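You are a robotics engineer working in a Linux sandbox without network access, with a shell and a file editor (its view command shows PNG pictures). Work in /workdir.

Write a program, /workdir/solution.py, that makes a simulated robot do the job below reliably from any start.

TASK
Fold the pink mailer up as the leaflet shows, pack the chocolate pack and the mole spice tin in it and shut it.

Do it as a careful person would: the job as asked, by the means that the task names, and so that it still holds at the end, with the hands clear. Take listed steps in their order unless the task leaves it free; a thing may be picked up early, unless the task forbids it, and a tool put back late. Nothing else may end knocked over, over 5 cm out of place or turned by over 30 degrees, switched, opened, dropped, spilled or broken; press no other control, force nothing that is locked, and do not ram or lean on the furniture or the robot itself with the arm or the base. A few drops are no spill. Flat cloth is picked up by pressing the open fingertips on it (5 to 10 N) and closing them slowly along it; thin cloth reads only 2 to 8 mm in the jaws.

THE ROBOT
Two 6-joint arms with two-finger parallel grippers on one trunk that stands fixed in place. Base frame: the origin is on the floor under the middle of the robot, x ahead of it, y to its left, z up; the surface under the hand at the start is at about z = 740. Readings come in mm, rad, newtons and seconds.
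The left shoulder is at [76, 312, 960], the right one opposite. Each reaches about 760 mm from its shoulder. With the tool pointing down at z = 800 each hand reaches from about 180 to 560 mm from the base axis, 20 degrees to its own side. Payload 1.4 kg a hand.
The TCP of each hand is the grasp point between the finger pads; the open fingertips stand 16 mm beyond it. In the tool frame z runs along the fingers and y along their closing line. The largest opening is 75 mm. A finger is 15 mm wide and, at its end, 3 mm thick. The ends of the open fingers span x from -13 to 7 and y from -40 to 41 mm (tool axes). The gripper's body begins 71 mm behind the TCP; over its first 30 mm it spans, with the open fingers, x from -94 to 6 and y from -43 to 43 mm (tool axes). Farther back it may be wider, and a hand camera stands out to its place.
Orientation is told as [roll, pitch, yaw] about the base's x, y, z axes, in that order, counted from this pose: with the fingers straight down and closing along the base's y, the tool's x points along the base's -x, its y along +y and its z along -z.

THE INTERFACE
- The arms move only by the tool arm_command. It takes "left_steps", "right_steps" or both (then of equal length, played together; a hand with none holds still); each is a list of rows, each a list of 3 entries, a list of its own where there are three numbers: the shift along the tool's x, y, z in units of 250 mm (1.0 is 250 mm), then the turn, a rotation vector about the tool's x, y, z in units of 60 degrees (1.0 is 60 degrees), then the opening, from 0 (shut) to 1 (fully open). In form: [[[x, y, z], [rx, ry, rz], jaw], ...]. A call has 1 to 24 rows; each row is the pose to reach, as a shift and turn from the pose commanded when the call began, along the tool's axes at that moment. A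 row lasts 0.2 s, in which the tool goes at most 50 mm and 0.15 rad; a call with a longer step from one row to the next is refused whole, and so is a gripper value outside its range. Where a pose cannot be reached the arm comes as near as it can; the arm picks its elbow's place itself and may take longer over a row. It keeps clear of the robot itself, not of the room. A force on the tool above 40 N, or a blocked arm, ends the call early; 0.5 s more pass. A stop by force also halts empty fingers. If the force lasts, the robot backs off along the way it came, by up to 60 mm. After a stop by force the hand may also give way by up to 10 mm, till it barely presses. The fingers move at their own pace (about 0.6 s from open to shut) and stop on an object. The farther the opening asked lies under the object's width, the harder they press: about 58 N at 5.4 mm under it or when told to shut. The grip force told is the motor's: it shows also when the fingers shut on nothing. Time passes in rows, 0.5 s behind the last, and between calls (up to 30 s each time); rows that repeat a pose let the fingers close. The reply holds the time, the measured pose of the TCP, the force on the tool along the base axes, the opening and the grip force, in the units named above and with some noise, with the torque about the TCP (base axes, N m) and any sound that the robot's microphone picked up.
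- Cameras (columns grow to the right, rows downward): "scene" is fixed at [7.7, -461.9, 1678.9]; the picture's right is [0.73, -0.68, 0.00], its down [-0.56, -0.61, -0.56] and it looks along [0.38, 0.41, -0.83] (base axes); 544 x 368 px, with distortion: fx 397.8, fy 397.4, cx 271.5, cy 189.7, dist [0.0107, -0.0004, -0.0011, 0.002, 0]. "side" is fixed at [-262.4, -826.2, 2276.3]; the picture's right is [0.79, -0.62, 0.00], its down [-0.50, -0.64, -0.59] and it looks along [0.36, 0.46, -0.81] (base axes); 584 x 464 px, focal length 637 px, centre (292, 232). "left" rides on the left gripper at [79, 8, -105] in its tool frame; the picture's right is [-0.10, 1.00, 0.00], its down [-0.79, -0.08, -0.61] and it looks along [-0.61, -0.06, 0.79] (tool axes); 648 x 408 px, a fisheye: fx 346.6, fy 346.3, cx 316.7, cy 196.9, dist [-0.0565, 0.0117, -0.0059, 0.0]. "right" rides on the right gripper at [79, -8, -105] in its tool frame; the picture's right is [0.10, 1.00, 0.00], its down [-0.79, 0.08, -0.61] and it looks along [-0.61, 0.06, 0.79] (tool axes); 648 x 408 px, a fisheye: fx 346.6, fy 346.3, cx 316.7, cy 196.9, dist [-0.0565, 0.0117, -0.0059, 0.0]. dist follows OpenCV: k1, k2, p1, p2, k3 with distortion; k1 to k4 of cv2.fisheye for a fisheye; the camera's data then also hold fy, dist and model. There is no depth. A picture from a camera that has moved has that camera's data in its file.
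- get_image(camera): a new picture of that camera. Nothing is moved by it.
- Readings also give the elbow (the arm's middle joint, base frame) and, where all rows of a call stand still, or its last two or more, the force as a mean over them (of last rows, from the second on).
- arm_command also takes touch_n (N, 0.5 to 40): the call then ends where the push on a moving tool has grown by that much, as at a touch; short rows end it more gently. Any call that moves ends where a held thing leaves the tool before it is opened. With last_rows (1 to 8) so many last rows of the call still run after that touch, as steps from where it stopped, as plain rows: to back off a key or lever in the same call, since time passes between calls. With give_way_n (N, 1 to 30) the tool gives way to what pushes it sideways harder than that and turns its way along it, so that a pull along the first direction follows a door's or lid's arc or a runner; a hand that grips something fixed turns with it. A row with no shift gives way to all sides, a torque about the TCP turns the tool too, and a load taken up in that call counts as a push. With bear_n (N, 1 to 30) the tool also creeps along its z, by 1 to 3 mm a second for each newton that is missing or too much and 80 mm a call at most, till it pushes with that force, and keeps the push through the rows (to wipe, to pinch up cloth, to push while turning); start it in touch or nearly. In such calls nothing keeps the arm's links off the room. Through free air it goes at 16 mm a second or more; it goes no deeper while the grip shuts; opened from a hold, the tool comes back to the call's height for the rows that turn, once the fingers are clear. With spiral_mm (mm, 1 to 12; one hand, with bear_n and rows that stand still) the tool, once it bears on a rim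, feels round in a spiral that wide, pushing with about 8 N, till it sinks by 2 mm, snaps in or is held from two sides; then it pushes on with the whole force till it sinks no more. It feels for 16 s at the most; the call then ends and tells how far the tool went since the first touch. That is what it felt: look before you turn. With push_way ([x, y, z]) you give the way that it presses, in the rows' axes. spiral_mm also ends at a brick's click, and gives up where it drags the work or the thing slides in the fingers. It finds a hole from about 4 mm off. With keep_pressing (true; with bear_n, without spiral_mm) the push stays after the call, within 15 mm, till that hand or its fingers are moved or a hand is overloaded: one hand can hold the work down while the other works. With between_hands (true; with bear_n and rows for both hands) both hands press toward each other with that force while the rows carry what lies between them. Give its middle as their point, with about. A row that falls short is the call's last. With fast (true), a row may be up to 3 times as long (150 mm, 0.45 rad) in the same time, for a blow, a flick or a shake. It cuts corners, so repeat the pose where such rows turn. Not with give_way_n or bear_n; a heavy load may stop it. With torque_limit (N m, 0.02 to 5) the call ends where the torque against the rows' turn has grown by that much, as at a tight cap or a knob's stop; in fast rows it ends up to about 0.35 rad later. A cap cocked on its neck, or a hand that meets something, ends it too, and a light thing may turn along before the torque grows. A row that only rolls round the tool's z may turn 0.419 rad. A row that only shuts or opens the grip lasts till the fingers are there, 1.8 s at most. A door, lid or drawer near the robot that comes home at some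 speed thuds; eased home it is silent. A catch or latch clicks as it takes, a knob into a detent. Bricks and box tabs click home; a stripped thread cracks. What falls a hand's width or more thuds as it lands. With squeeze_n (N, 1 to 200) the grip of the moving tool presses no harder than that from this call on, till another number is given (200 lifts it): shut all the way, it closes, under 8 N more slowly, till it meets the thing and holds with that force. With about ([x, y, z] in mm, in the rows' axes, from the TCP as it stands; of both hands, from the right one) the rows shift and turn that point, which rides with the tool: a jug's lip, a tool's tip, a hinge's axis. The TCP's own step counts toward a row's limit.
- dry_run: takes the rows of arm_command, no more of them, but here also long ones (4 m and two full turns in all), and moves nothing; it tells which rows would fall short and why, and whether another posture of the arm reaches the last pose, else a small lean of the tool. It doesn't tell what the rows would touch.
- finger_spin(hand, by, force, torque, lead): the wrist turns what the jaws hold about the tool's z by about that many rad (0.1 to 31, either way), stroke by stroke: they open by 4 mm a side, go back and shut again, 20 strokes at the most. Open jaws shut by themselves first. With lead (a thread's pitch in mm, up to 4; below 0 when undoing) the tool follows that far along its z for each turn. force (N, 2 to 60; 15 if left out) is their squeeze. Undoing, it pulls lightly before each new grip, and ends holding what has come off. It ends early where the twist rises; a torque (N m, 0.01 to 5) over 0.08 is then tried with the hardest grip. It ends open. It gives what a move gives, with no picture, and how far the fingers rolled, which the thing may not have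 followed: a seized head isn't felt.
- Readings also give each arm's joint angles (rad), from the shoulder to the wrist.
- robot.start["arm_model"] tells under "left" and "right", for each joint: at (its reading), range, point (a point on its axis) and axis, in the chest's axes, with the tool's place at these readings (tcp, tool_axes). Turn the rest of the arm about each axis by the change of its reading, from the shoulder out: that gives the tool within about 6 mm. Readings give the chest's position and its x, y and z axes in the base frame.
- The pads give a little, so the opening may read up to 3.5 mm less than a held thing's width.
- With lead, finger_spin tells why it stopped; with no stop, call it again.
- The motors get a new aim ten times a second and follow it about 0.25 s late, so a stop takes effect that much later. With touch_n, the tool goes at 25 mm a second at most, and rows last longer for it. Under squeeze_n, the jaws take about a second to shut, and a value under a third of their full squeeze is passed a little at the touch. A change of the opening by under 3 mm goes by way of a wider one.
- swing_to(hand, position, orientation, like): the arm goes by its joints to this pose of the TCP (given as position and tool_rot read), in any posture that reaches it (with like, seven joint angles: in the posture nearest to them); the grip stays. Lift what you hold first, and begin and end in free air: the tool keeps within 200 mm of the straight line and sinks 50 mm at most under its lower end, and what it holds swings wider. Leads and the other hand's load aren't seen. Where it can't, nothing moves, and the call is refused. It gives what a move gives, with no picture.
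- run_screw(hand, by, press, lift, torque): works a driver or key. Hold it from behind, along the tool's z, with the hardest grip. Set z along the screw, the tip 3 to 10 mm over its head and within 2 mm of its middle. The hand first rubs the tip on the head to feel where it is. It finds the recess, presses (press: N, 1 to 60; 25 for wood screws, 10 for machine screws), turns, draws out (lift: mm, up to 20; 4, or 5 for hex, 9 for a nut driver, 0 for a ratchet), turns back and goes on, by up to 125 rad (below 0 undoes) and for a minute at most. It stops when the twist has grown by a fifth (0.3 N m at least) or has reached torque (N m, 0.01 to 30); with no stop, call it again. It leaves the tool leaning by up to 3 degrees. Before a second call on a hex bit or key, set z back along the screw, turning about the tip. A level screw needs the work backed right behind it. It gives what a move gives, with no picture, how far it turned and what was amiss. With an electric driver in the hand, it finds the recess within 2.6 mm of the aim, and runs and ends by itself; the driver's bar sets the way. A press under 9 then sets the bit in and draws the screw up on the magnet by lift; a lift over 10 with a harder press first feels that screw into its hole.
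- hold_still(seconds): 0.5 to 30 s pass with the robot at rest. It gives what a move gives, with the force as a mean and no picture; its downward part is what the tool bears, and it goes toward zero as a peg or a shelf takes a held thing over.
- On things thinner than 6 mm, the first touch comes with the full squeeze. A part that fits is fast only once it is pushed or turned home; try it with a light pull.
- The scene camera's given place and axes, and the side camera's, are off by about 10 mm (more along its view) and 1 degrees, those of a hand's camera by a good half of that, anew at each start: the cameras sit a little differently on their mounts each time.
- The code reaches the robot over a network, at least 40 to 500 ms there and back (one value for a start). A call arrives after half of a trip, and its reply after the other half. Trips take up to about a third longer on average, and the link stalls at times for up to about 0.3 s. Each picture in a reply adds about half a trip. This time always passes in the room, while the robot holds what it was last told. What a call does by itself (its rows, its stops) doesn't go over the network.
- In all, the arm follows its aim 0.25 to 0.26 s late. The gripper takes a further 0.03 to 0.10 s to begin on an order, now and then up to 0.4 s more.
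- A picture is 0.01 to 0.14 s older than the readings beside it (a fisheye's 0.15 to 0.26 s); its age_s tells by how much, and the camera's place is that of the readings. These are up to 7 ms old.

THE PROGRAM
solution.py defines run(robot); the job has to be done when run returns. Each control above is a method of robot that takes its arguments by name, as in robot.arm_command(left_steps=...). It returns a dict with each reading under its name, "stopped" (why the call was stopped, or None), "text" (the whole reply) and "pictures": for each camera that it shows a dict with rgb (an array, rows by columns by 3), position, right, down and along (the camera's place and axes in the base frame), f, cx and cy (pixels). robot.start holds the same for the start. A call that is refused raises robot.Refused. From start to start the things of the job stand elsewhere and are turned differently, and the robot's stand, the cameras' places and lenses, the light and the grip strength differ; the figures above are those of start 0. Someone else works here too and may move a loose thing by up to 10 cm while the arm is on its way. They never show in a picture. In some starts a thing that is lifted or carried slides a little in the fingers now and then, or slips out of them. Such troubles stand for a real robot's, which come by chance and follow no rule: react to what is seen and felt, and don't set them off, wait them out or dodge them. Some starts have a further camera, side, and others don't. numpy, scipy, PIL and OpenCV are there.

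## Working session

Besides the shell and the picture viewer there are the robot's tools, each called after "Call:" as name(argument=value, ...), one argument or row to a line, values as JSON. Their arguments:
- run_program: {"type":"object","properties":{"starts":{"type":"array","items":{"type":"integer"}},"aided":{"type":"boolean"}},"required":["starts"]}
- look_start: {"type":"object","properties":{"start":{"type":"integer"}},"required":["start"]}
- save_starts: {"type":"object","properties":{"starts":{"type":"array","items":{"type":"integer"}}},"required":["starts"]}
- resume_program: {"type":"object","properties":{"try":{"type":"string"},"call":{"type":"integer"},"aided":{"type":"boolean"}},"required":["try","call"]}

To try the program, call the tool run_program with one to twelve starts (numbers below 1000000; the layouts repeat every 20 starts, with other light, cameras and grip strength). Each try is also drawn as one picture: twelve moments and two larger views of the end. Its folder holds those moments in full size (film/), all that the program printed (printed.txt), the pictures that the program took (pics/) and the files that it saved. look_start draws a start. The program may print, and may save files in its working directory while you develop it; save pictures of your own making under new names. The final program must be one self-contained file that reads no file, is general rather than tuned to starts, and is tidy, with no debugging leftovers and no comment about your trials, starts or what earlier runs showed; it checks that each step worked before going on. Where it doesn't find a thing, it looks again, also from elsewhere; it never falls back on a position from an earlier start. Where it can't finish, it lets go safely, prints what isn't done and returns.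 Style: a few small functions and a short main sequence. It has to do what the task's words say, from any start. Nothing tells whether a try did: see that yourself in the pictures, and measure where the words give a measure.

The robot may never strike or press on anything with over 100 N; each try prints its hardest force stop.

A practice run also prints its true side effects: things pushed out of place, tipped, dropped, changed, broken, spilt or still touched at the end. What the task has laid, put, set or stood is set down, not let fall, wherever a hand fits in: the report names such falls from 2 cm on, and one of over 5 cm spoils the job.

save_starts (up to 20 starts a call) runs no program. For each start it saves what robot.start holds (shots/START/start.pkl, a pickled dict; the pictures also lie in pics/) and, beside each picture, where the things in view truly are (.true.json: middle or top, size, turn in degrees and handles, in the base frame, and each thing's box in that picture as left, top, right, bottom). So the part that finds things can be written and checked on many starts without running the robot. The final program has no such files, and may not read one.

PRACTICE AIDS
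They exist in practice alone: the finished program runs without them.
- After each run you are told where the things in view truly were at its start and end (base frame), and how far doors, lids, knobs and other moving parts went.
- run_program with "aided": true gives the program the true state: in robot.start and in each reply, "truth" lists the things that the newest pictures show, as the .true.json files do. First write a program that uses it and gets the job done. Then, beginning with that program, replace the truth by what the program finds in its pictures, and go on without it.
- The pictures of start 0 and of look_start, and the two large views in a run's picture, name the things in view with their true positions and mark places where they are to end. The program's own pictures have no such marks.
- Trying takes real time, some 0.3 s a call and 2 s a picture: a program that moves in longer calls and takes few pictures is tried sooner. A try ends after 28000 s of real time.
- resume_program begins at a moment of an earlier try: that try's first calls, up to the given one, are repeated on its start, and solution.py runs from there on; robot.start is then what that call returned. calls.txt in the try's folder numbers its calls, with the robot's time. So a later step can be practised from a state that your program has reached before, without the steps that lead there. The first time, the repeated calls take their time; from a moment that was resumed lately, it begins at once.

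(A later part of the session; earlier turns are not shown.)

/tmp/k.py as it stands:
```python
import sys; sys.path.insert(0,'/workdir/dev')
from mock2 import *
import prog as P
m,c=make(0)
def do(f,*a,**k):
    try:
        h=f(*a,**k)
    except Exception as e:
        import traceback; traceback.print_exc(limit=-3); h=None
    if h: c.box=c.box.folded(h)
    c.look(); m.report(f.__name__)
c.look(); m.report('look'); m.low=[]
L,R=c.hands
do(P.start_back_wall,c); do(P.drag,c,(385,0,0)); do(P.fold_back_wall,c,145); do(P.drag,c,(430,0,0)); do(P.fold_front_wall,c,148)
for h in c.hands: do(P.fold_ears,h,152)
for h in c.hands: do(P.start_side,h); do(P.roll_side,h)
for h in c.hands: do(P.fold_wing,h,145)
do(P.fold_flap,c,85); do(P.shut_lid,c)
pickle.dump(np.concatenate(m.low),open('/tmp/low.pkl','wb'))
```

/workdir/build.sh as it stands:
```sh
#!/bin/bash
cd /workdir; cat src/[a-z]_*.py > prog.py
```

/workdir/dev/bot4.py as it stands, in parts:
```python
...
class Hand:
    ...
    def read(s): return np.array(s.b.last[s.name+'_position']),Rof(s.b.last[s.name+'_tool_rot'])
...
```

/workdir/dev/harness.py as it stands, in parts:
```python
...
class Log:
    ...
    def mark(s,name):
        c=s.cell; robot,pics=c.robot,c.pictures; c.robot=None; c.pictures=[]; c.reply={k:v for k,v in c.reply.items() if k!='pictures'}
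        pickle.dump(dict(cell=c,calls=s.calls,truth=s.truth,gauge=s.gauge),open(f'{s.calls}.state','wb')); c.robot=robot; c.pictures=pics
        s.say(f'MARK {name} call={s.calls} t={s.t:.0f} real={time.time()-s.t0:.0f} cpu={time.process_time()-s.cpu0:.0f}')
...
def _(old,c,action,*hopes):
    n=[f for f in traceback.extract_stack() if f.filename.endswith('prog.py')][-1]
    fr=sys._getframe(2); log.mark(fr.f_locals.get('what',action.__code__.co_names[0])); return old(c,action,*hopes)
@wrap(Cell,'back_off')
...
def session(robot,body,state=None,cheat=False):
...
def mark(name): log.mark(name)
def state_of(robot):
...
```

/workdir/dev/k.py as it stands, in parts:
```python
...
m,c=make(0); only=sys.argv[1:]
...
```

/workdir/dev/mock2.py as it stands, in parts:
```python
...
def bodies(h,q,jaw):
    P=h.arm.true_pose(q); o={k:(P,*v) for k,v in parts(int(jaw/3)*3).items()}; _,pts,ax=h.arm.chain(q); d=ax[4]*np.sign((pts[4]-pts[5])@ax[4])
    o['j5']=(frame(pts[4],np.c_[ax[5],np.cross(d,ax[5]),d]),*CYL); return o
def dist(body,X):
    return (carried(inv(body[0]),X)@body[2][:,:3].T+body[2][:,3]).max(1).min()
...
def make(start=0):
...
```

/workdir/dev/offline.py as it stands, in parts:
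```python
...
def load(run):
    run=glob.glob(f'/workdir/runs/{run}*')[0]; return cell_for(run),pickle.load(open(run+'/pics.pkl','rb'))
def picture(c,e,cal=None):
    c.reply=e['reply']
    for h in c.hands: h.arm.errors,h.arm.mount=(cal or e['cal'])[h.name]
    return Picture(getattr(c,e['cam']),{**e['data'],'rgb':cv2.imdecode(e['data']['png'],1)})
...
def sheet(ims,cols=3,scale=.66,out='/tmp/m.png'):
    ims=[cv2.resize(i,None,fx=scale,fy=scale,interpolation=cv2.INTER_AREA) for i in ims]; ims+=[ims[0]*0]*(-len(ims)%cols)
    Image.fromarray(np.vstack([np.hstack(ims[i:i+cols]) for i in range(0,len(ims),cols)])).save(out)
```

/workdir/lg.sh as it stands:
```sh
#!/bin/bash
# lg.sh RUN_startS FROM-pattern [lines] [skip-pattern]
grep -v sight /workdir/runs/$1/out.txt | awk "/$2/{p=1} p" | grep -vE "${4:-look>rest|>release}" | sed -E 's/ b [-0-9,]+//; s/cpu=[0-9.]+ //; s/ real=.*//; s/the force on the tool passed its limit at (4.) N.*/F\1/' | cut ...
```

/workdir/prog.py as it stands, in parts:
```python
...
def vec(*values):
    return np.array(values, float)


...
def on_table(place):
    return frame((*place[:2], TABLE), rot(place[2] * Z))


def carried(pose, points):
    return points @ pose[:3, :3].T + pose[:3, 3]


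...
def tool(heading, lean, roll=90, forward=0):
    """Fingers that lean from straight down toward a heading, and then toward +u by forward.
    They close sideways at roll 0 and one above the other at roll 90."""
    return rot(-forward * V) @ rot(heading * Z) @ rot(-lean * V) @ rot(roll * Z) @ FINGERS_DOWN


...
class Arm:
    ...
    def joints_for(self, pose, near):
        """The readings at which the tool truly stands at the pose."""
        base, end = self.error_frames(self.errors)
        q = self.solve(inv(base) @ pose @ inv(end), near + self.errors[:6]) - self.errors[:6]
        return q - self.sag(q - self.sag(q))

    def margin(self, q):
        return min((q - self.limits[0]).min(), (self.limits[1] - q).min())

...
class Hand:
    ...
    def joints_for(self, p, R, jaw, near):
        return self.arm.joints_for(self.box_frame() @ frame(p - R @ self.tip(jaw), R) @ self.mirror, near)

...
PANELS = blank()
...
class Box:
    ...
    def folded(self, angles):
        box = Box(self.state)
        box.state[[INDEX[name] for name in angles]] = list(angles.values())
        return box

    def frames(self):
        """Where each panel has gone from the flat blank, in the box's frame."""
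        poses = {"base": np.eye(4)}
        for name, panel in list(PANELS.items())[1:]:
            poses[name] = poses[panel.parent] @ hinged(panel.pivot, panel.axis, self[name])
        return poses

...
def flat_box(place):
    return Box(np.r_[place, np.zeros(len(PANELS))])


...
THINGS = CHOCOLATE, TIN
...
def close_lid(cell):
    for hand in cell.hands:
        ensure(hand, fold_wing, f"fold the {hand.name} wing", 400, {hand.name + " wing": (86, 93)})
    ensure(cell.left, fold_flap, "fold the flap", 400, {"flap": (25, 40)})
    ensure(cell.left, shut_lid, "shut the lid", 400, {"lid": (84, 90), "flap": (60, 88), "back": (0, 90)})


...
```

```bash
cd /workdir; ./build.sh; cat > solution.py <<'E'
import sys,os; sys.path.insert(0,'/workdir/dev')
from harness import *
import prog as P, harness as H
def body(c):
    c.things={}; P.close_lid(c); mark('end')
def run(robot): session(robot,body,state_of(robot),cheat=True)
E
grep MARK runs/072_start2/out.txt; python3 dev/k.py fold_wing fold_flap shut_lid; cat dev/mock2.py
```

```text
MARK drag call=389 t=694 real=0 cpu=0
MARK pack call=396 t=703 real=15 cpu=1
MARK pack call=417 t=739 real=67 cpu=2
MARK pack call=438 t=775 real=112 cpu=2
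MARK pack call=453 t=796 real=139 cpu=3
MARK pack call=468 t=816 real=161 cpu=4
MARK pack call=483 t=836 real=181 cpu=4
== fold_wing l t=37 calls=16
   close_lid>fold_wing rfing-/flap:-10
== fold_wing r t=72 calls=32
   close_lid>fold_wing lfing+/flap:-10
== fold_flap l t=105 calls=45
   close_lid>fold_flap lfing+/flap:-1
== shut_lid l t=143 calls=61
   close_lid>shut_lid lfing+/flap:-13 lfing+/lid:-7 lrack/flap:-4 lfing+/left wing:1 lfing-/flap:2
"""kinematic stand-in for prog.py: reach, row length, body limit, clearance and swept area"""
import sys,pickle,os,traceback; sys.path.insert(0,'/workdir'); sys.path.insert(0,'/workdir/dev')
import prog
from prog import *
from scipy.spatial import ConvexHull
from functools import lru_cache
np.set_printoptions(precision=1,suppress=True,linewidth=170)
def bx(x0,x1,y0,y1,z0,z1): return [(x,y,z) for x in (x0,x1) for y in (y0,y1) for z in (z0,z1)]
@lru_cache(None)
def parts(j):
    sec=lambda z,x0,t,s:[(x,s*(j/2+y),z) for x in (x0,7) for y in (0,t)]
    P={}
    for s,n in ((1,'+'),(-1,'-')):
        P['tip'+n]=sec(17,-8,2.5,s)+sec(-13,-22,6.3,s); P['fing'+n]=sec(-13,-22,6.3,s)+sec(-53,-62,23,s)+sec(-69,-66,23,s)
    P['rack']=bx(-66,6,-43,43,-71,-58); P['rail']=bx(-94,6,-43,43,-101,-71); P['motor']=bx(-76,-12,-32,32,-200,-101)
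    P['cam']=bx(62,100,-26,26,-125,-90); P['stalk']=bx(0,80,-8,8,-125,-105)
    o={}
    for k,v in P.items():
        v=np.array(v,float); w=np.random.default_rng(0).dirichlet(np.ones(len(v))*.12,120)@v; o[k]=(v,ConvexHull(v).equations,np.r_[v,w])
    return o
MARGIN=float(os.environ.get('MARGIN',4)); FILL={}
for n,p in PANELS.items():
    lo,hi=p.corners.min(0),p.corners.max(0); g=[(x,y,1.5) for x in np.arange(lo[0],hi[0],6) for y in np.arange(lo[1],hi[1],6) if p.holds((x,y))]
    FILL[n]=np.r_[p.points,p.points+3.5*p.ways*(np.arange(len(p.points))%1==0)[:,None]*0,g]
CYL=np.array([(30*np.cos(a),30*np.sin(a),z) for a in np.arange(8)*np.pi/4 for z in (-70,62)]); CYL=(CYL,ConvexHull(CYL).equations,np.r_[CYL,CYL*(1,1,0)+(0,0,30),[(0,0,62)]])
def bodies(h,q,jaw):
    P=h.arm.true_pose(q); o={k:(P,*v) for k,v in parts(int(jaw/3)*3).items()}; _,pts,ax=h.arm.chain(q); d=ax[4]*np.sign((pts[4]-pts[5])@ax[4])
    o['j5']=(frame(pts[4],np.c_[ax[5],np.cross(d,ax[5]),d]),*CYL); return o
def dist(body,X):
    return (carried(inv(body[0]),X)@body[2][:,:3].T+body[2][:,3]).max(1).min()
def cloud(B): return np.concatenate([carried(b[0],b[3]) for b in B.values()])
class Mock:
    class Refused(Exception): pass
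    def __init__(s,start=0):
        s.start=pickle.load(open(f'/workdir/shots/{start}/start.pkl','rb')); s.last={k:v for k,v in s.start.items() if k!='pictures'}; s.last.update(text='',stopped=None)
        s.arm={h:Arm(s.start,h) for h in('left','right')}; s.cmd={h:read_pose(s.start,h) for h in s.arm}; s.q={h:s.arm[h].home for h in s.arm}; s.rows=0; s.calls=0; s.pics=0; s.cell=None; s.bad={}; s.low=[]
    def put(s,h,P,j):
        s.cmd[h]=P; s.q[h]=q=s.arm[h].solve(P,s.q[h]); qq=np.zeros(7); qq[JOINTS]=np.radians(q)
        s.last.update({h+'_position':P[:3,3].tolist(),h+'_tool_rot':Rotation.from_matrix(P[:3,:3]@FINGERS_DOWN).as_euler('xyz').tolist(),h+'_joint angles':qq.tolist(),h+'_opening':j})
    def arm_command(s,squeeze_n=None,touch_n=None,**kw):
        for h in s.arm:
            P0=s.cmd[h]
            for d,r,j in kw.get(h+'_steps',[]):
                P=P0@shifted(np.r_[np.array(d)*250,np.array(r)*60]); e=shift_between(s.cmd[h],P)
                if norm(e[:3])>50 or norm(e[3:])>8.59: raise s.Refused('row too long')
                s.put(h,P,j*75)
        s.rows+=max(len(v) for v in kw.values())+3.5; s.calls+=1
        return dict(s.last)
    def swing_to(s,**k): return dict(s.last)
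    def hold_still(s,seconds): s.rows+=seconds*5; return dict(s.last)
    def flag(s,w,k,v): s.bad.setdefault(w,{}); s.bad[w][k]=min(v,s.bad[w].get(k,1e9))
    def check(s,c):
        w='>'.join([f.name for f in traceback.extract_stack() if f.filename.endswith('prog.py') and f.name not in('play','go','<lambda>')][:3])
        fr=c.box.frames(); B=on_table(c.box.place); pts={n:carried(B@fr[n],FILL[n]) for n in PANELS}; N=max(len(h.rows) for h in c.hands)
        for i in range(N):
            T={}
            for h in c.hands:
                r=h.rows[i] if i<len(h.rows) else h.last; T[h]=(bodies(h,r.q,r.jaw),r)
            for h,(B_,r) in T.items():
                if i>=len(h.rows): continue
                m=np.minimum(r.q-h.arm.limits[0],h.arm.limits[1]-r.q); n=h.name[0]
                if m.min()<4: s.flag(w,f'{n}J{m.argmin()+1}',m.min())
                other=cloud(T[h.other][0])
                for k,b in B_.items():
                    W=carried(b[0],b[3]); s.low.append(W[W[:,2]<TABLE+25,:2])
                    if W[:,2].min()-TABLE<2 and k[:3]!='tip': s.flag(w,f'{n}{k}/table',W[:,2].min()-TABLE)
                    g=np.maximum(W[:,0]-170,W[:,2]-845).min()
                    if g<5: s.flag(w,f'{n}{k}/body',g)
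                    far=(W[:,0]-(W[:,2]-TABLE)*.5).max()
                    if far>615: s.flag(w,f'{n}{k}/leaflet',625-far)
                    if dist(b,other)<15: s.flag(w,f'{n}{k}/other',dist(b,other))
                    if k[:3]=='tip': continue
                    for pn,X in pts.items():
                        d=dist(b,X)
                        if d<MARGIN: s.flag(w,f"{n}{k}/{pn}"+(("@%d,%d,%d"%tuple(h.local(r.q,r.jaw)[0])) if os.environ.get("AT") else ""),d-1.5)
    def report(s,tag=''):
        print(f'== {tag} t={s.rows/5:.0f} calls={s.calls}')
        for w,d in s.bad.items(): print('  ',w,' '.join(f'{k}:{v:.0f}' for k,v in sorted(d.items(),key=lambda kv:kv[1])[:9]))
        s.bad={}
def make(start=0):
    m=Mock(start); c=Cell(m); old=Cell.play
    def play(**k): m.check(c); old(c,**k)
    c.play=play
    def measure(hands,hopes,*a):
        if hopes: c.box=c.box.folded(hopes[0])
        return True
    c.measure=measure; c.picture=lambda h:None
    return m,c
```

Call:
resume_program(
  try="072_start2",
  call=438,
  aided=true,
)

```text
start 2: the program ran to its end; ended at 776 s after 0 calls; force stops 0; side effects: none; picture: runs/073_start2/film.png
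truly, at the start (base frame, mm): pink mailer middle [336.0, 191.0, 741.0], turned -114.0 degrees; chocolate pack middle [547.0, 422.0, 750.0], turned -157.0 degrees; pink mailer inside top [340.0, 189.0, 743.0], turned -114.0 degrees; mole spice tin middle [462.0, -102.0, 750.0], turned -119.0 degrees; pink mailer left front ear middle [307.0, 323.0, 741.0], turned to -0.0 degrees (shut 90.0, open 0.0); pink mailer left outer wall middle [386.0, 300.0, 741.0], turned to -0.0 degrees (shut 90.0, open 0.0); pink mailer left wall top middle [400.0, 332.0, 741.0], turned to -0.0 degrees (shut 90.0, open 0.0); pink mailer left inner wall middle [415.0, 363.0, 741.0], turned to -0.0 degrees (shut 90.0, open 0.0); pink mailer front wall middle [261.0, 225.0, 741.0], turned to 0.0 degrees (shut 90.0, open 0.0); pink mailer left back ear middle [455.0, 255.0, 741.0], turned to 0.0 degrees (shut 90.0, open 0.0); pink mailer back wall middle [412.0, 156.0, 741.0], turned to -0.0 degrees (shut 90.0, open 0.0); pink mailer right front ear middle [218.0, 127.0, 741.0], turned to -0.0 degrees (shut 90.0, open 0.0); pink mailer right outer wall middle [287.0, 82.0, 741.0], turned to -0.0 degrees (shut 90.0, open 0.0); pink mailer left lid wing middle [527.0, 214.0, 741.0], turned to 0.0 degrees (shut 90.0, open 0.0); pink mailer lid middle [486.0, 123.0, 741.0], turned to -0.0 degrees (shut 90.0, open 0.0); pink mailer right wall top middle [272.0, 50.0, 741.0], turned to -0.0 degrees (shut 90.0, open 0.0)
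truly, at the end (base frame, mm): pink mailer middle [401.0, 4.0, 741.0], turned -89.0 degrees; chocolate pack middle [399.0, 4.0, 753.0], turned 90.0 degrees; pink mailer inside top [405.0, 4.0, 743.0], turned -89.0 degrees; mole spice tin middle [400.0, 7.0, 773.0], turned -148.0 degrees; pink mailer right wall top middle [402.0, -81.0, 804.0], turned to 92.1 degrees (shut 90.0, open 0.0); pink mailer left wall top middle [399.0, 89.0, 805.0], turned to 82.8 degrees (shut 90.0, open 0.0); pink mailer right front ear middle [372.0, -82.0, 773.0], turned to 89.4 degrees (shut 90.0, open 0.0); pink mailer left front ear middle [369.0, 89.0, 773.0], turned to 89.4 degrees (shut 90.0, open 0.0); pink mailer left lid wing middle [459.0, 105.0, 854.0], turned to 11.3 degrees (shut 90.0, open 0.0); pink mailer right outer wall middle [402.0, -84.0, 773.0], turned to 89.5 degrees (shut 90.0, open 0.0); pink mailer right lid wing middle [467.0, -95.0, 854.0], turned to 0.0 degrees (shut 90.0, open 0.0); pink mailer left outer wall middle [399.0, 93.0, 773.0], turned to 89.6 degrees (shut 90.0, open 0.0); pink mailer right inner wall middle [402.0, -77.0, 774.0], turned to 87.3 degrees (shut 90.0, open 0.0); pink mailer left inner wall middle [400.0, 86.0, 775.0], turned to 96.5 degrees (shut 90.0, open 0.0); pink mailer right back ear middle [434.0, -80.0, 774.0], turned to 89.4 degrees (shut 90.0, open 0.0); pink mailer left back ear middle [432.0, 90.0, 774.0], turned to 89.4 degrees (shut 90.0, open 0.0)
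truly, parts that move: pink mailer left front ear turns from 90 (shut) to 0 (open) degrees: -0 at the start, -0 to 90.1 on the way, 89.4 at the end; pink mailer left outer wall turns from 90 (shut) to 0 (open) degrees: -0 at the start, -0 to 90.4 on the way, 89.6 at the end; pink mailer left wall top turns from 90 (shut) to 0 (open) degrees: -0 at the start, -0 to 82.8 on the way, 82.8 at the end; pink mailer left inner wall turns from 90 (shut) to 0 (open) degrees: -0 at the start, -0 to 96.9 on the way, 96.5 at the end; pink mailer front wall turns from 90 (shut) to 0 (open) degrees: 0 at the start, 0 to 87.2 on the way, 87.1 at the end; pink mailer left back ear turns from 90 (shut) to 0 (open) degrees: 0 at the start, 0 to 90.2 on the way, 89.4 at the end; pink mailer back wall turns from 90 (shut) to 0 (open) degrees: -0 at the start, -0 to 84.3 on the way, 84.1 at the end; pink mailer right front ear turns from 90 (shut) to 0 (open) degrees: -0 at the start, -0 to 90.1 on the way, 89.4 at the end
```

```bash
cd /workdir; cat runs/073_start2/out.txt; cat runs/073_start2/printed.txt; tail -3 runs/073_start2/calls.txt; sed -n 430,440p runs/072_start2/calls.txt | cut -c1-200; ls runs/072_start2
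```

```text
END IndexError('tuple index out of range') ['body:5', 'close_lid:1457', 'ensure:1394', '<lambda>:40', '_:89']
FIN t=776 real=0 cpu=0 clock=03:57:18
436 775.4 s arm_command
437 775.5 s get_image
438 775.7 s get_image
430 764.2 s arm_command
431 765.9 s arm_command
432 770.1 s arm_command
433 770.2 s get_image
434 771.7 s arm_command
435 771.9 s get_image
436 775.4 s arm_command
437 775.5 s get_image
438 775.7 s get_image
439 779.2 s arm_command
440 779.3 s get_image
389.state
396.state
417.state
438.state
453.state
468.state
483.state
calls.txt
film
film.png
out.txt
pics
pics.pkl
printed.txt
solution.py
```

```bash
cd /workdir; python3 - <<'E'
s=open('dev/harness.py').read()
s=s.replace("log.mark(fr.f_locals.get('what',action.__code__.co_names[0]))","log.mark(fr.f_locals.get('what') or (action.__code__.co_names or ('?',))[0])")
open('dev/harness.py','w').write(s)
E
```

```text
(no output)
```

Call:
resume_program(
  try="072_start2",
  call=438,
  aided=true,
)

```text
start 2: the program ran to its end; ended at 929 s after 76 calls; force stops 0; side effects: none; picture: runs/074_start2/film.png
truly, at the start (base frame, mm): pink mailer middle [336.0, 191.0, 741.0], turned -114.0 degrees; chocolate pack middle [547.0, 422.0, 750.0], turned -157.0 degrees; pink mailer inside top [340.0, 189.0, 743.0], turned -114.0 degrees; mole spice tin middle [462.0, -102.0, 750.0], turned -119.0 degrees; pink mailer left front ear middle [307.0, 323.0, 741.0], turned to -0.0 degrees (shut 90.0, open 0.0); pink mailer left outer wall middle [386.0, 300.0, 741.0], turned to -0.0 degrees (shut 90.0, open 0.0); pink mailer left wall top middle [400.0, 332.0, 741.0], turned to -0.0 degrees (shut 90.0, open 0.0); pink mailer left inner wall middle [415.0, 363.0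, 741.0], turned to -0.0 degrees (shut 90.0, open 0.0); pink mailer front wall middle [261.0, 225.0, 741.0], turned to 0.0 degrees (shut 90.0, open 0.0); pink mailer left back ear middle [455.0, 255.0, 741.0], turned to 0.0 degrees (shut 90.0, open 0.0); pink mailer back wall middle [412.0, 156.0, 741.0], turned to -0.0 degrees (shut 90.0, open 0.0); pink mailer right front ear middle [218.0, 127.0, 741.0], turned to -0.0 degrees (shut 90.0, open 0.0); pink mailer right outer wall middle [287.0, 82.0, 741.0], turned to -0.0 degrees (shut 90.0, open 0.0); pink mailer left lid wing middle [527.0, 214.0, 741.0], turned to 0.0 degrees (shut 90.0, open 0.0); pink mailer lid middle [486.0, 123.0, 741.0], turned to -0.0 degrees (shut 90.0, open 0.0); pink mailer right wall top middle [272.0, 50.0, 741.0], turned to -0.0 degrees (shut 90.0, open 0.0)
truly, at the end (base frame, mm): pink mailer middle [399.0, 6.0, 741.0], turned -88.0 degrees; chocolate pack middle [395.0, 5.0, 753.0], turned 90.0 degrees; mole spice tin middle [396.0, 9.0, 773.0], turned -147.0 degrees; pink mailer left wall top middle [396.0, 91.0, 805.0], turned to 82.7 degrees (shut 90.0, open 0.0); pink mailer right wall top middle [401.0, -80.0, 804.0], turned to 93.8 degrees (shut 90.0, open 0.0); pink mailer right front ear middle [370.0, -80.0, 773.0], turned to 89.4 degrees (shut 90.0, open 0.0); pink mailer left front ear middle [366.0, 90.0, 773.0], turned to 89.4 degrees (shut 90.0, open 0.0); pink mailer right outer wall middle [401.0, -83.0, 773.0], turned to 89.6 degrees (shut 90.0, open 0.0); pink mailer left outer wall middle [396.0, 94.0, 773.0], turned to 89.6 degrees (shut 90.0, open 0.0); pink mailer right lid wing middle [402.0, -72.0, 779.0], turned to 89.1 degrees (shut 90.0, open 0.0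); pink mailer left lid wing middle [398.0, 83.0, 779.0], turned to 90.3 degrees (shut 90.0, open 0.0); pink mailer left inner wall middle [396.0, 87.0, 775.0], turned to 96.6 degrees (shut 90.0, open 0.0); pink mailer right inner wall middle [401.0, -76.0, 773.0], turned to 85.5 degrees (shut 90.0, open 0.0); pink mailer lid middle [399.0, 6.0, 802.0], turned to 91.4 degrees (shut 90.0, open 0.0); pink mailer front wall middle [345.0, 4.0, 773.0], turned to 86.7 degrees (shut 90.0, open 0.0); pink mailer tuck flap middle [350.0, 4.0, 772.0], turned to 88.2 degrees (shut 90.0, open 0.0)
truly, parts that move: pink mailer left front ear turns from 90 (shut) to 0 (open) degrees: -0 at the start, -0 to 90.1 on the way, 89.4 at the end; pink mailer left outer wall turns from 90 (shut) to 0 (open) degrees: -0 at the start, -0 to 90.4 on the way, 89.6 at the end; pink mailer left wall top turns from 90 (shut) to 0 (open) degrees: -0 at the start, -0 to 83 on the way, 82.7 at the end; pink mailer left inner wall turns from 90 (shut) to 0 (open) degrees: -0 at the start, -0 to 96.6 on the way, 96.6 at the end; pink mailer front wall turns from 90 (shut) to 0 (open) degrees: 0 at the start, 0 to 87.1 on the way, 86.7 at the end; pink mailer left back ear turns from 90 (shut) to 0 (open) degrees: 0 at the start, 0 to 89.5 on the way, 89.5 at the end; pink mailer back wall turns from 90 (shut) to 0 (open) degrees: -0 at the start, -0 to 91.2 on the way, 91.2 at the end; pink mailer right front ear turns from 90 (shut) to 0 (open) degrees: -0 at the start, -0 to 91.1 on the way, 89.4 at the end
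```

```bash
cd /workdir; ./lg.sh 074_start2 MARK 90
```

```text
MARK fold the left wing call=438 t=776
440 attempt>fold_wing: r 47.7,-10.4,157.7 e 0,0,2 r0 F 5,-3,1 j2 FW=87 BW=87 lid=8 TF=2 LFE=89 LBE=89 LLW=11 LOW=90 LWT=83 LIW=96 RFE=89 RBE=89 ROW=90 RWT=92 RIW=87 box=2
441 attempt>fold_wing: l 74.7,113.8,121.5 e 1,-1,3 r0 F 6,1,-1 j0 box=2,1,-1
442 fold_wing>fold: l 54.2,117.8,120.5 e 4,1,2 r1 F 7,1,-1 j0 
443 fold_wing>fold: l 37.9,116.4,120.2 e 1,1,-0 r0 F 5,2,-1 j0 TF=1 LLW=26 box=1,1,0 choc=400,4,753 tin=401,8,773
444 fold_wing>fold: l 23.8,106.3,118.9 e 0,2,-1 r1 F 4,3,-0 j0 BW=88 lid=7 LLW=50 box=1,0,0 choc=399,4,753 tin=400,8,773
445 fold_wing>fold: l 13.4,90.8,118.2 e 0,2,-1 r1 F 6,2,-2 j0 LLW=77
446 fold_wing>fold: l 11.8,74.6,117.8 e -2,0,-1 r0 F 4,2,-2 j0 LLW=100
447 fold_wing>fold: l 17.8,59.5,118.0 e -3,-1,-1 r1 F 1,2,-3 j0 LLW=126 box=2,0,-1 choc=400,3,753 tin=401,7,773
448 fold_wing>fold: l 30.5,49.1,118.9 e -6,-4,-1 r2 F 0,1,-1 j0 LLW=154 box=5,0,-1 choc=403,4,753 tin=404,7,773
449 fold_wing>fold: l 29.8,47.1,119.4 e -5,-3,-1 r2 F -4,3,3 j0 
 dwell LLW=155 choc=403,3,753
451 fold_wing>fold: l 14.6,94.8,116.9 e 0,1,0 r0 F -5,-2,1 j0 LLW=90 choc=403,4,753
452 attempt>fold_wing: l 12.6,164.6,137.3 e 2,1,-0 r1 F -4,-2,1 j0 
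453 attempt>fold_wing: r 30.8,200.1,169.1 e -1,0,1 r0 F 1,0,-0 j50 lid=1 tin=405,7,773
  SEE q=0.58 at 410.2,-3.5,-0.5 err 2.6,-2.3,0.6 FW=86 BW=87 lid=3(+2) LFE=89 LBE=89 LLW=80(-10) LOW=88(-2) LWT=83 LIW=96 RFE=89 RBE=89 RLW=3(+3) ROW=90 RWT=92 RIW=87
  CHEAT
MARK fold the right wing call=456 t=811
458 attempt>fold_wing: l 47.3,-8.8,157.2 e 0,-1,2 r0 F 6,-3,1 j2 lid=7 TF=2 box=5,0,0 choc=409,3,753 tin=409,7,773
459 attempt>fold_wing: r 74.1,112.0,123.7 e 1,1,1 r0 F 6,2,-1 j0 
460 fold_wing>fold: r 55.7,117.7,121.1 e 2,1,1 r1 F 5,1,-1 j0 RLW=3
461 fold_wing>fold: r 39.1,116.5,119.2 e 0,1,1 r0 F 7,1,-2 j0 BW=89 lid=6 TF=1 RLW=18 box=1,0,-1 choc=404,3,753 tin=405,7,773
462 fold_wing>fold: r 21.8,106.6,119.0 e 2,1,-1 r1 F 5,2,-1 j0 RLW=46
463 fold_wing>fold: r 11.4,91.5,118.7 e 2,1,-2 r1 F 5,3,-3 j0 RLW=73 choc=404,4,753
464 fold_wing>fold: r 10.4,73.8,118.6 e 0,1,-2 r0 F 3,1,-2 j0 RLW=100
465 fold_wing>fold: r 19.3,59.4,118.0 e -5,-1,-1 r1 F 1,2,-2 j0 lid=7 RLW=122 box=6,3,0 choc=409,6,754 tin=410,10,774
466 fold_wing>fold: r 32.1,48.5,119.3 e -7,-4,-1 r2 F 0,1,-1 j0 RLW=154 box=10,2,0/t1 choc=413,5,754 tin=413,9,774
467 fold_wing>fold: r 30.3,47.1,119.2 e -6,-3,-1 r2 F 0,1,-0 j0 RLW=153
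 dwell 
469 fold_wing>fold: r 14.9,96.0,117.0 e 0,0,-0 r1 F -3,-1,0 j0 RLW=89
470 attempt>fold_wing: r 12.6,166.7,136.9 e 2,-1,0 r1 F -3,-2,1 j0 box=10,1,0/t1 tin=413,8,774
471 attempt>fold_wing: l 30.5,200.0,169.4 e -1,0,1 r0 F 6,-1,1 j51 lid=1 box=10,1,0 choc=412,5,753 tin=413,8,773
  SEE q=0.68 at 419.3,0.9,-1.2 err 1.7,1.3,-0.2 FW=86 BW=90 TF=3 LFE=89 LBE=89 LLW=91 LOW=91(+2) LWT=83 LIW=96 RFE=90 RBE=89 RLW=88 ROW=86(-3) RWT=92 RIW=87
MARK drag call=474 t=846
475 attempt>drag: l -20.6,85.2,66.7 e 1,-1,-0 r1 F -2,3,12 j0 | r -21.5,84.9,66.0 e 1,0,1 r0 F -1,0,9 j0 LFE=90 RFE=90 box=-2,-1,0
476 attempt>drag: l -35.2,81.8,67.2 e -6,1,-0 r2 F 4,3,6 j0 | r -35.4,83.7,66.4 e -2,2,0 r1 F 4,2,6 j0 b 0,0,0 box=-14,-3,0 choc=401,3,753 tin=402,6,773
477 attempt>drag: l -44.8,82.5,67.2 e -3,1,0 r1 F 4,0,5 j0 | r -39.2,84.9,66.4 e -1,4,0 r1 F 5,-2,5 j0 b -3,3,0 LFE=89 RFE=89 box=-21,-2,2 choc=394,3,753 tin=395,7,773
478 attempt>drag: l -23.6,84.8,88.1 e 0,-1,2 r0 F 0,-1,-3 j0 | r -23.9,82.4,89.2 e 2,1,1 r0 F 2,1,-1 j0 box=-1,-1,1
  SEE q=0.70 at 401.7,0.3,1.0 err 3.1,1.3,0.1 FW=85(-2) BW=91(+2) LFE=90 LBE=89 LLW=90 LOW=91(+2) LWT=82 LIW=96 RFE=90 RBE=89 RLW=88 ROW=86(-3) RWT=91 RIW=87
  CHEAT
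MARK fold the flap call=481 t=856
482 fold_flap>hold_rim: r -23.0,84.6,81.8 e 3,0,-1 r1 F -2,1,1 j0 box=0,0,0
483 hold_rim>settle: r -21.6,84.4,74.7 e 2,0,-1 r0 F 0,0,2 j0 
484 fold_flap>hold_rim: r -23.8,84.8,63.5 e 4,0,3 r1 F -3,4,23 j0 RFE=90 RWT=94 RIW=85
485 fold_flap>hold_rim: r -24.1,84.6,63.3 e 4,0,3 r1 F -5,3,22 j0 
487 attempt>fold_flap: l 55.1,15.5,189.3 e 1,-1,-0 r0 F -5,2,0 j2 lid=-1 TF=2
488 attempt>fold_flap: l 52.4,17.3,186.2 e 0,-2,0 r1 F 1,-2,5 j2 BW=87 lid=-2 TF=30
489 attempt>fold_flap: l 44.5,17.8,176.8 e 2,-3,1 r1 F -1,-3,2 j2 BW=85 lid=1 TF=57 RFE=91 choc=394,4,753
490 attempt>fold_flap: l 42.6,16.5,165.4 e -1,-2,3 r1 F -1,1,3 j2 lid=0 TF=83 box=1,1,0 choc=395,4,753 tin=396,8,773
 dwell 
492 attempt>fold_flap: l 34.3,75.6,244.4 e 0,-2,3 r0 F 0,-2,-3 j0 lid=1 TF=43
  SEE q=0.67 at 402.7,1.4,0.7 err 3.1,1.5,-0.3 FW=85(-2) BW=86 TF=42 LFE=90 LBE=89 LLW=90 LOW=91 LWT=83 LIW=96 RFE=90 RBE=89 RLW=88 ROW=87(-3) RWT=92(-2) RIW=87(+2)
  CHEAT
MARK shut the lid call=496 t=890
497 shut_lid>hold_rim: r -22.1,84.2,79.6 e 2,0,1 r0 F -2,0,2 j0 box=0,0,0
498 hold_rim>settle: r -21.4,83.8,74.8 e 1,1,-1 r0 F 1,0,2 j0 
499 shut_lid>hold_rim: r -23.3,83.9,63.7 e 3,1,3 r1 F -3,3,21 j0 RFE=90 RBE=90 RIW=85
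500 shut_lid>hold_rim: r -23.5,83.9,63.4 e 3,1,3 r1 F -4,3,22 j0 
501 attempt>shut_lid: l 60.6,2.4,168.9 e 2,1,1 r0 F 6,-1,0 j75 lid=2
502 attempt>shut_lid: l 27.1,4.5,166.3 e 2,2,0 r0 F 6,-3,-0 j75 BW=91 lid=8 RBE=91
503 attempt>shut_lid: l -16.2,26.2,130.8 e 2,-2,2 r1 F 4,-1,2 j54 lid=34 TF=78 LIW=97
504 attempt>shut_lid: l -15.1,36.8,107.9 e -8,0,-3 r2 F 3,-1,2 j45 lid=42 TF=122 choc=395,5,753
505 attempt>shut_lid: l -23.0,40.4,89.8 e -10,1,-7 r2 F 0,-3,4 j50 lid=55
506 attempt>shut_lid: l -53.6,39.9,74.5 e 8,-2,6 r2 F -1,0,3 j60 lid=75 TF=100
507 attempt>shut_lid: l -59.5,36.0,70.0 e 7,-4,7 r2 F 2,0,1 j64 lid=84 TF=94
508 attempt>shut_lid: l -51.3,28.6,66.7 e -2,-4,4 r2 F -2,0,6 j66 lid=91 TF=88
 dwell lid=92 box=1,1,0 tin=396,9,773
510 attempt>shut_lid: l -53.0,124.8,164.5 e -1,0,2 r1 F 0,-1,-2 j66 lid=91
  SEE q=0.63 at 403.5,2.2,0.9 err 2.9,1.3,-0.1 FW=85(-2) BW=92 lid=96(+5) TF=114(+25) LFE=90 LBE=89 LLW=90 LOW=90 LWT=83 LIW=96 RFE=89 RBE=89 RLW=89 ROW=87(-3) RWT=94 RIW
  CHEAT
MARK end call=514 t=929
FIN t=929
```

View /workdir/runs/074_start2/film.png

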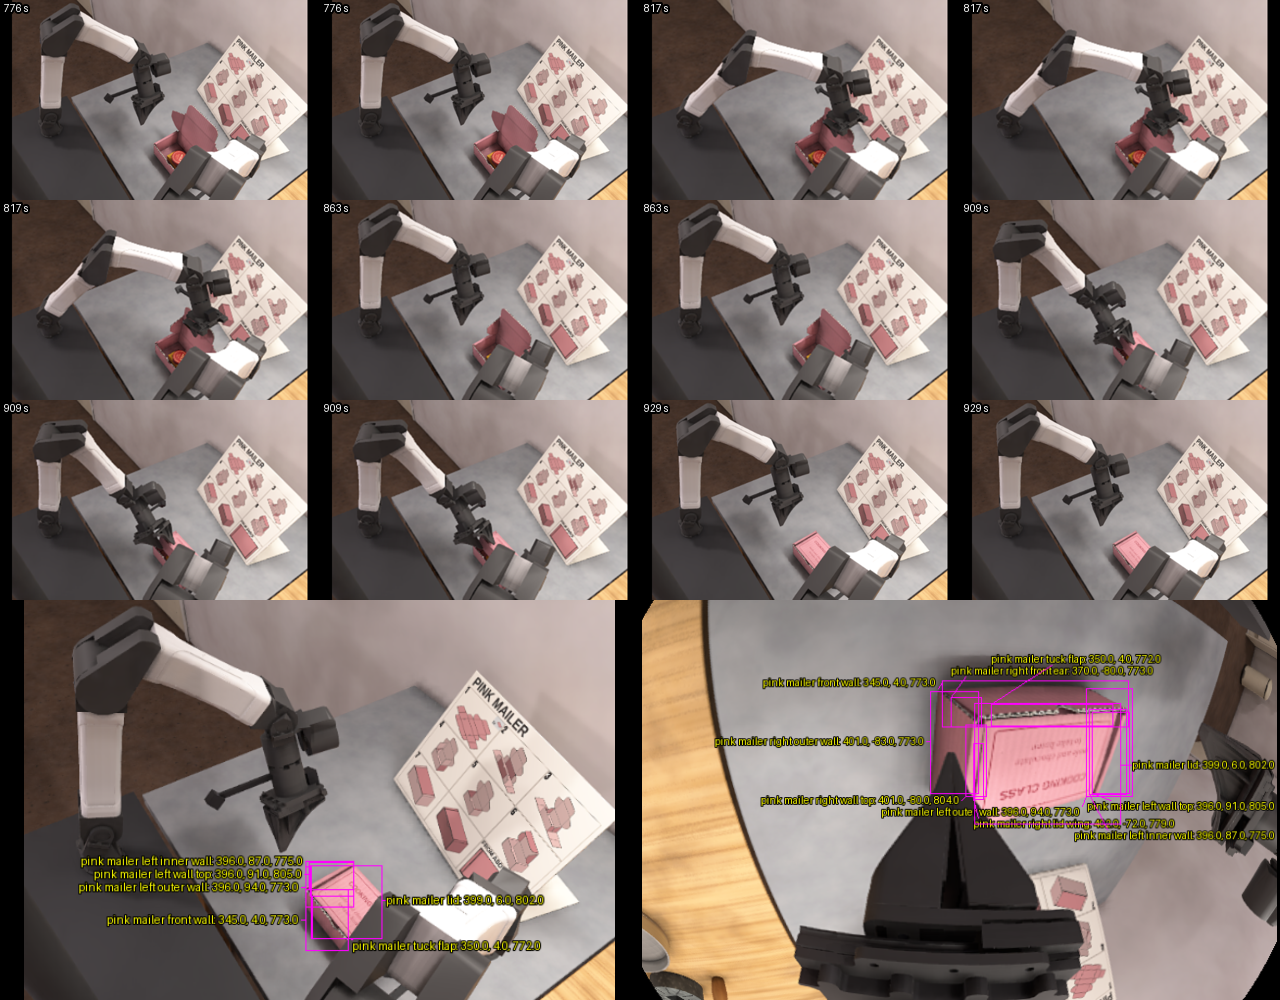

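```bash
cd /workdir
cat > /tmp/s.py <<'E'
import sys; sys.path.insert(0,'/workdir/dev')
from mock2 import *
m,c=make(0)
tray={'front':87,'back':87,'left wing':11}
for s in('left','right'): tray.update({s+' front ear':89,s+' back ear':89,s+' outer':90,s+' rim':90,s+' inner':90})
def worst(h,p,R,jaw,bws=(84,88,92),zs=(92,70,50,30,10,5)):
    o={}
    for bw in bws:
        c.box=flat_box((400,0,0)).folded({**tray,'back':bw}); fr=c.box.frames(); B=on_table(c.box.place); pts={n:carried(B@fr[n],FILL[n]) for n in PANELS}
        for z in zs:
            if z<p[2]+4: continue
            q=h.joints_for(vec(p[0],p[1],z),R,jaw,h.arm.home); o['J']=min(o.get('J',99),h.arm.margin(q))
            for k,b in bodies(h,q,jaw).items():
                W=carried(b[0],b[3]); o['body']=min(o.get('body',99),np.maximum(W[:,0]-170,W[:,2]-845).min())
                for n,X in pts.items():
                    if n=='base':continue
                    o[k+'/'+n]=min(o.get(k+'/'+n,99),dist(b,X)-1.5)
    return ' '.join(f'{k}:{v:.0f}' for k,v in sorted(o.items(),key=lambda kv:kv[1])[:5])
for lean in (20,28,36,44):
    for u,f in ((-3,0),(0,6),(3,10),(5,14)):
        print('choc',lean,u,f,worst(c.left,vec(u,0,3),tool(-90,lean,0,f),56))
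for lean in (28,36,44):
    for head in (0,-30,-60,-90):
        print('tin',lean,head,worst(c.right,vec(0,0,23),tool(head,lean,0),63))
E
python3 /tmp/s.py
```

```text
choc 20 -3 0 j5/flap:-27 fing+/flap:-4 fing+/lid:-3 rail/flap:2 rack/flap:3
choc 20 0 6 j5/flap:-20 fing-/front:-0 fing+/lid:2 fing+/flap:2 rack/front:7
choc 20 3 10 j5/flap:-13 fing-/front:-3 fing+/lid:3 fing+/flap:3 rack/front:4
choc 20 5 14 fing-/front:-6 j5/flap:-3 rack/front:1 fing+/flap:6 fing+/lid:7
choc 28 -3 0 j5/flap:-27 fing+/flap:-4 fing+/lid:-3 fing+/back:2 fing-/front:2
choc 28 0 6 j5/flap:-21 fing-/front:-2 fing+/lid:1 fing+/flap:2 rack/front:4
choc 28 3 10 j5/flap:-13 fing-/front:-4 fing+/lid:3 rack/front:3 fing+/flap:3
choc 28 5 14 fing-/front:-7 j5/flap:-4 rack/front:0 fing+/lid:5 fing+/flap:6
choc 36 -3 0 j5/flap:-27 fing+/flap:-4 fing+/lid:-3 fing-/front:0 fing+/back:1
choc 36 0 6 j5/flap:-22 fing-/front:-3 fing+/lid:1 fing+/flap:2 rack/front:4
choc 36 3 10 j5/flap:-14 fing-/front:-4 fing+/lid:2 rack/front:3 fing+/flap:3
choc 36 5 14 fing-/front:-7 j5/flap:-5 rack/front:0 rail/front:1 fing+/lid:5
choc 44 -3 0 j5/flap:-28 fing+/flap:-4 fing+/lid:-3 fing-/front:-0 fing+/back:1
choc 44 0 6 j5/flap:-23 fing-/front:-3 fing+/lid:1 fing+/flap:2 fing+/back:3
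choc 44 3 10 j5/flap:-15 fing-/front:-4 fing+/lid:1 rack/front:3 rail/front:3
choc 44 5 14 j5/flap:-7 fing-/front:-7 rack/front:0 rail/front:0 fing+/lid:3
tin 28 0 rail/flap:-1 rail/lid:1 j5/flap:13 rack/lid:14 rack/flap:14
tin 28 -30 rail/flap:-10 rail/lid:-7 fing-/lid:-3 fing-/flap:-2 rack/flap:1
tin 28 -60 fing-/flap:-11 fing-/lid:-11 rail/flap:-10 rail/lid:-8 rack/flap:-4
tin 28 -90 j5/flap:-16 fing-/flap:-11 fing-/lid:-10 rail/flap:-1 rack/flap:0
tin 36 0 rail/flap:11 rail/lid:13 fing+/front:19 fing-/front:19 rack/front:20
tin 36 -30 rail/flap:-1 rail/lid:1 fing+/front:3 fing-/flap:5 fing-/lid:6
tin 36 -60 fing-/lid:-6 fing-/flap:-6 rail/flap:-5 rail/lid:-2 fing+/front:-0
tin 36 -90 j5/flap:-19 fing-/flap:-11 fing-/lid:-10 rail/flap:-1 rack/flap:0
tin 44 0 fing+/front:10 fing-/front:10 rack/front:11 tip+/front:22 tip-/front:22
tin 44 -30 fing+/front:-1 rail/flap:9 rail/lid:9 tip+/front:9 fing-/right inner:10
tin 44 -60 fing+/front:-3 fing-/flap:-2 fing-/lid:-1 rail/flap:1 rail/lid:2
tin 44 -90 j5/flap:-20 fing-/flap:-11 fing-/lid:-10 rail/flap:-1 rack/flap:0
```

```bash
cd /workdir; cat > /tmp/s2.py <<'E'
exec(open('/tmp/s.py').read().split('for lean in (20')[0])
c.box=flat_box((400,0,0)).folded(tray)
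for lean in (20,36,44):
  for z in (92,10):
    h=c.left; q=h.joints_for(vec(0,0,z),tool(-90,lean,0),56,h.arm.home); b=bodies(h,q,56)['j5']; P=inv(on_table(c.box.place))@b[0]
    print(lean,z,q,'j5 at',P[:3,3],'axis',P[:3,2])
E
python3 /tmp/s2.py; ./lg.sh 072_start2 'MARK pack call=396' 48
```

```text
20 92 [ 39.6  37.8  82.6  45.5  74.6 -48.6] j5 at [ 29.5  -5.9 293.9] axis [ 0.7 -0.6  0.2]
20 10 [ 39.6  45.6  89.4  31.   74.6 -48.6] j5 at [ 30.1  -6.4 212. ] axis [ 0.7 -0.6  0.2]
36 92 [ 34.1  30.5  98.6  27.6  60.7 -50.1] j5 at [ 30.3  49.2 287.1] axis [ 0.8 -0.5  0.4]
36 10 [ 34.1  40.3 104.   12.5  60.7 -50.1] j5 at [ 30.9  48.8 205.2] axis [ 0.8 -0.5  0.4]
44 92 [ 31.3  28.5 105.4  18.3  53.4 -49.8] j5 at [ 30.3  75.1 278.3] axis [ 0.8 -0.5  0.5]
44 10 [ 31.3  39.5 109.8   2.9  53.4 -49.8] j5 at [ 30.8  74.8 196.5] axis [ 0.8 -0.5  0.5]
MARK pack call=396 t=703
397 pack>seek: l 32.0,269.7,190.9 e 0,1,-1 r0 F -5,0,-1 j75 box=0,0,0
  FIND chocolate pack 554,416,22 true 556,414,750,-157,0
399 pack>pick: l 133.9,416.9,59.2 e 1,-1,-3 r0 F -3,-1,1 j75 
  FIND chocolate pack 553,415,21 true 556,414,750,-157,0
401 pick>settle: l 142.3,417.9,31.7 e 0,0,-2 r1 F 0,0,1 j75 
402 pack>pick: l 143.0,418.0,7.8 e -1,0,-2 r0 F 4,1,-1 j75 
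403 pack>pick: l 142.2,418.5,6.4 e 0,0,-0 r0 F 0,0,1 j48 g25 
404 attempt>pack: l -4.8,217.5,32.8 e 0,-2,2 r0 F 3,0,-4 j48 g25 choc=397,221,776
405 attempt>pack: l -3.0,0.2,91.4 e 0,0,1 r1 F -6,4,-2 j48 g25 choc=399,2,834
406 put>settle: l -3.0,0.0,91.5 e 0,0,0 r1 F -4,3,-1 j48 g25 
  EXTRA ['the left forearm leant on something, up to 8 N']
407 pack>put: l -0.5,-1.9,19.9 e -3,2,-1 r1 F 0,0,-0 j48 g25 box=0,0,0/t4 choc=402,2,763
408 pack>put: l -3.7,0.2,10.1 e 1,0,-2 r0 F -2,1,3 j48 g25 box=1,-1,1 choc=399,4,753
409 pack>put: l -3.5,0.1,10.1 e 0,0,-2 r0 F -1,1,2 j56 RBE=89 box=0,-1,1/t1
410 pack>put: l -2.8,0.8,87.8 e 0,-1,4 r0 F -1,1,-2 j56 lid=-2 box=0,-1,1
411 pack>lies_in_tray: l -24.7,44.3,125.5 e 0,1,-0 r1 F -2,1,0 j30 TF=-1
  FIND chocolate pack None true 401,-1,753,90,0
413 pack>lies_in_tray: l -24.1,25.3,125.4 e -1,0,-0 r1 F -3,3,-1 j30 
  FIND chocolate pack 402,-2,90 true 401,-1,753,90,0
  SEE q=0.67 at 404.1,1.5,0.2 err 1.6,2.6,0.3 FW=86 BW=84 LFE=89 LBE=89 LLW=12 LOW=91 LWT=82 LIW=96 RFE=90 RBE=90 RLW=2(+2) ROW=87(-3) RWT=92 RIW=87
MARK pack call=417 t=739
418 pack>seek: r 34.4,270.4,189.0 e 1,1,1 r0 F -5,0,-1 j75 box=-2,-3,-0
  FIND spice tin 550,-255,160 true 546,-256,750,-143,0
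420 pack>pick: r 132.0,258.3,56.4 e 1,0,-0 r0 F 1,-1,1 j75 
  FIND spice tin 549,-253,166 true 546,-256,750,-143,0
422 pick>settle: r 141.7,255.6,30.7 e 2,0,-1 r0 F -5,1,1 j75 
423 pack>pick: r 141.7,255.5,7.6 e 2,0,-2 r0 F 0,-1,1 j75 
424 pack>pick: r 142.4,256.3,6.8 e 1,-1,-1 r0 F 0,0,1 j54 g24 tin=549,-247,750
425 attempt>pack: r -7.8,214.8,33.3 e 3,0,2 r1 F 3,-1,-1 j54 g24 tin=398,-209,777
426 attempt>pack: r -1.9,-1.2,93.1 e 2,1,-1 r0 F -3,3,-1 j54 g24 tin=400,8,838
427 put>settle: r -1.8,-1.2,93.2 e 2,1,-1 r0 F -3,2,-1 j54 g23 
428 pack>put: r -1.8,-1.3,40.1 e 2,1,-1 r0 F 0,0,1 j54 g24 tin=400,8,785
429 pack>put: r -2.2,-0.4,28.4 e 2,0,-0 r1 F -2,0,2 j54 g25 tin=400,7,773
430 pack>put: r -1.3,-0.7,27.2 e 1,1,1 r0 F 1,-1,1 j63 
431 pack>put: r -0.5,-1.6,89.9 e 1,2,2 r0 F 0,0,-2 j63 
432 pack>lies_in_tray: r -24.8,45.2,125.8 e 0,0,-1 r0 F -2,2,1 j30 
  FIND spice tin None true 402,2,773,-148,0
434 pack>lies_in_tray: r -24.2,24.5,125.0 e -1,0,-0 r0 F -3,3,-1 j30 
  FIND spice tin None true 402,2,773,-148,0
  SEE q=0.67 at 405.7,0.6,0.1 err 3.1,1.7,0.2 FW=85(-2) BW=84 TF=-2 LFE=88 LBE=89 LLW=12 LOW=91 LWT=82 LIW=96 RFE=90 RBE=90 RLW=4(+4) ROW=87(-3) RWT=91 RIW=87
  CHEAT
MARK pack call=438 t=775
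439 pack>seek: r 36.3,267.7,191.0 e 1,1,-1 r1 F -6,1,-1 j75 box=0,0,0
  FIND spice tin None true 402,2,773,-148,0
441 pack>seek: r -73.0,289.7,199.2 e 1,-1,1 r0 F 4,0,1 j75 
  FIND spice tin None true 402,2,773,-148,0
443 pack>seek: r 64.4,388.5,178.7 e 3,0,1 r0 F -3,-1,-1 j75 
```

```bash
cd /workdir; cat > /tmp/s2.py <<'E'
exec(open('/tmp/s.py').read().split('for lean in (20')[0])
for lean in (20,36):
  for v in (0,20):
    for u,f in ((8,14),(10,17),(12,20),(15,20),(15,24),(18,24)):
        print('choc',lean,v,u,f,worst(c.left,vec(u,v,3),tool(-90,lean,0,f),54,bws=(84,88),zs=(92,70,50,30,15)))
E
python3 /tmp/s2.py
```

```text
choc 20 0 8 14 fing-/front:-1 rack/front:5 j5/flap:5 fing+/lid:11 tip+/back:12
choc 20 0 10 17 fing-/front:-4 rack/front:3 tip+/back:10 rail/front:12 j5/flap:12
choc 20 0 12 20 fing-/front:-5 rack/front:2 tip+/back:9 rail/front:9 tip+/lid:10
choc 20 0 15 20 fing-/front:-3 rack/front:4 tip+/back:6 tip+/lid:8 rail/front:8
choc 20 0 15 24 fing-/front:-8 rack/front:-1 rail/front:6 tip+/back:7 tip+/lid:8
choc 20 0 18 24 fing-/front:-5 rack/front:2 tip+/back:4 rail/front:5 tip+/lid:5
choc 20 20 8 14 fing-/front:-1 j5/flap:4 rack/front:5 fing+/lid:11 tip+/back:12
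choc 20 20 10 17 fing-/front:-4 rack/front:3 tip+/back:10 j5/flap:10 tip+/lid:11
choc 20 20 12 20 fing-/front:-5 rack/front:2 tip+/back:9 rail/front:9 tip+/lid:10
choc 20 20 15 20 fing-/front:-3 rack/front:4 tip+/back:6 rail/front:8 tip+/lid:8
choc 20 20 15 24 fing-/front:-8 rack/front:-1 rail/front:6 tip+/back:7 tip+/lid:8
choc 20 20 18 24 fing-/front:-5 rack/front:2 tip+/back:4 tip+/lid:5 rail/front:6
choc 36 0 8 14 fing-/front:-2 rack/front:5 rail/front:5 j5/flap:5 fing+/lid:8
choc 36 0 10 17 fing-/front:-4 rack/front:3 rail/front:3 fing+/lid:9 tip+/back:9
choc 36 0 12 20 fing-/front:-5 rack/front:2 rail/front:2 tip+/back:8 tip+/lid:9
choc 36 0 15 20 fing-/front:-3 rack/front:4 rail/front:4 tip+/back:6 tip+/lid:8
choc 36 0 15 24 fing-/front:-8 rail/front:-1 rack/front:-1 tip+/back:5 tip+/lid:8
choc 36 0 18 24 fing-/front:-5 rail/front:2 rack/front:2 tip+/back:4 tip+/lid:5
choc 36 20 8 14 fing-/front:-2 j5/flap:2 rack/front:5 rail/front:5 fing-/left rim:7
choc 36 20 10 17 fing-/front:-4 rack/front:3 rail/front:3 fing-/left rim:5 fing-/left inner:6
choc 36 20 12 20 fing-/front:-5 rack/front:2 rail/front:2 fing-/left rim:4 fing-/left inner:5
choc 36 20 15 20 fing-/front:-3 fing-/left inner:4 rack/left rim:4 rail/left rim:4 rack/front:4
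choc 36 20 15 24 fing-/front:-8 rack/front:-1 rail/front:-1 rail/left rim:2 rail/left inner:3
choc 36 20 18 24 fing-/front:-5 rail/left rim:2 rack/front:2 rail/front:2 rail/left inner:3
```

```bash
cd /workdir; cat > /tmp/v.py <<'E'
import sys; sys.path.insert(0,'/workdir/dev')
from offline import *
c,L=load('072_start2'); ims=[]
for e in L:
    if e['call'] in (395,415,416,437,438,412):
        p=picture(c,e); r,g,b=cv2.split(p.colour); warmth,hue=(r-b)/(r+g+b+30),(g-b)/np.maximum(r-b,1)
        m=np.zeros(p.rgb.shape,np.uint8)
        for k,t in enumerate(THINGS): m[...,k]=255*((warmth>.24)&(hue>t.hues[0])&(hue<t.hues[1]))
        m[...,2]=np.clip(warmth*600,0,255)
        ims+=[np.clip(p.rgb,0,255).astype(np.uint8),m]; print(e['call'],e['cam'],e['where'])
sheet(ims,4,.6)
E
python3 /tmp/v.py
```

```text
395 left measure>picture
412 left lies_in_tray>picture
416 left measure>picture
437 left measure>picture
438 right measure>picture
```

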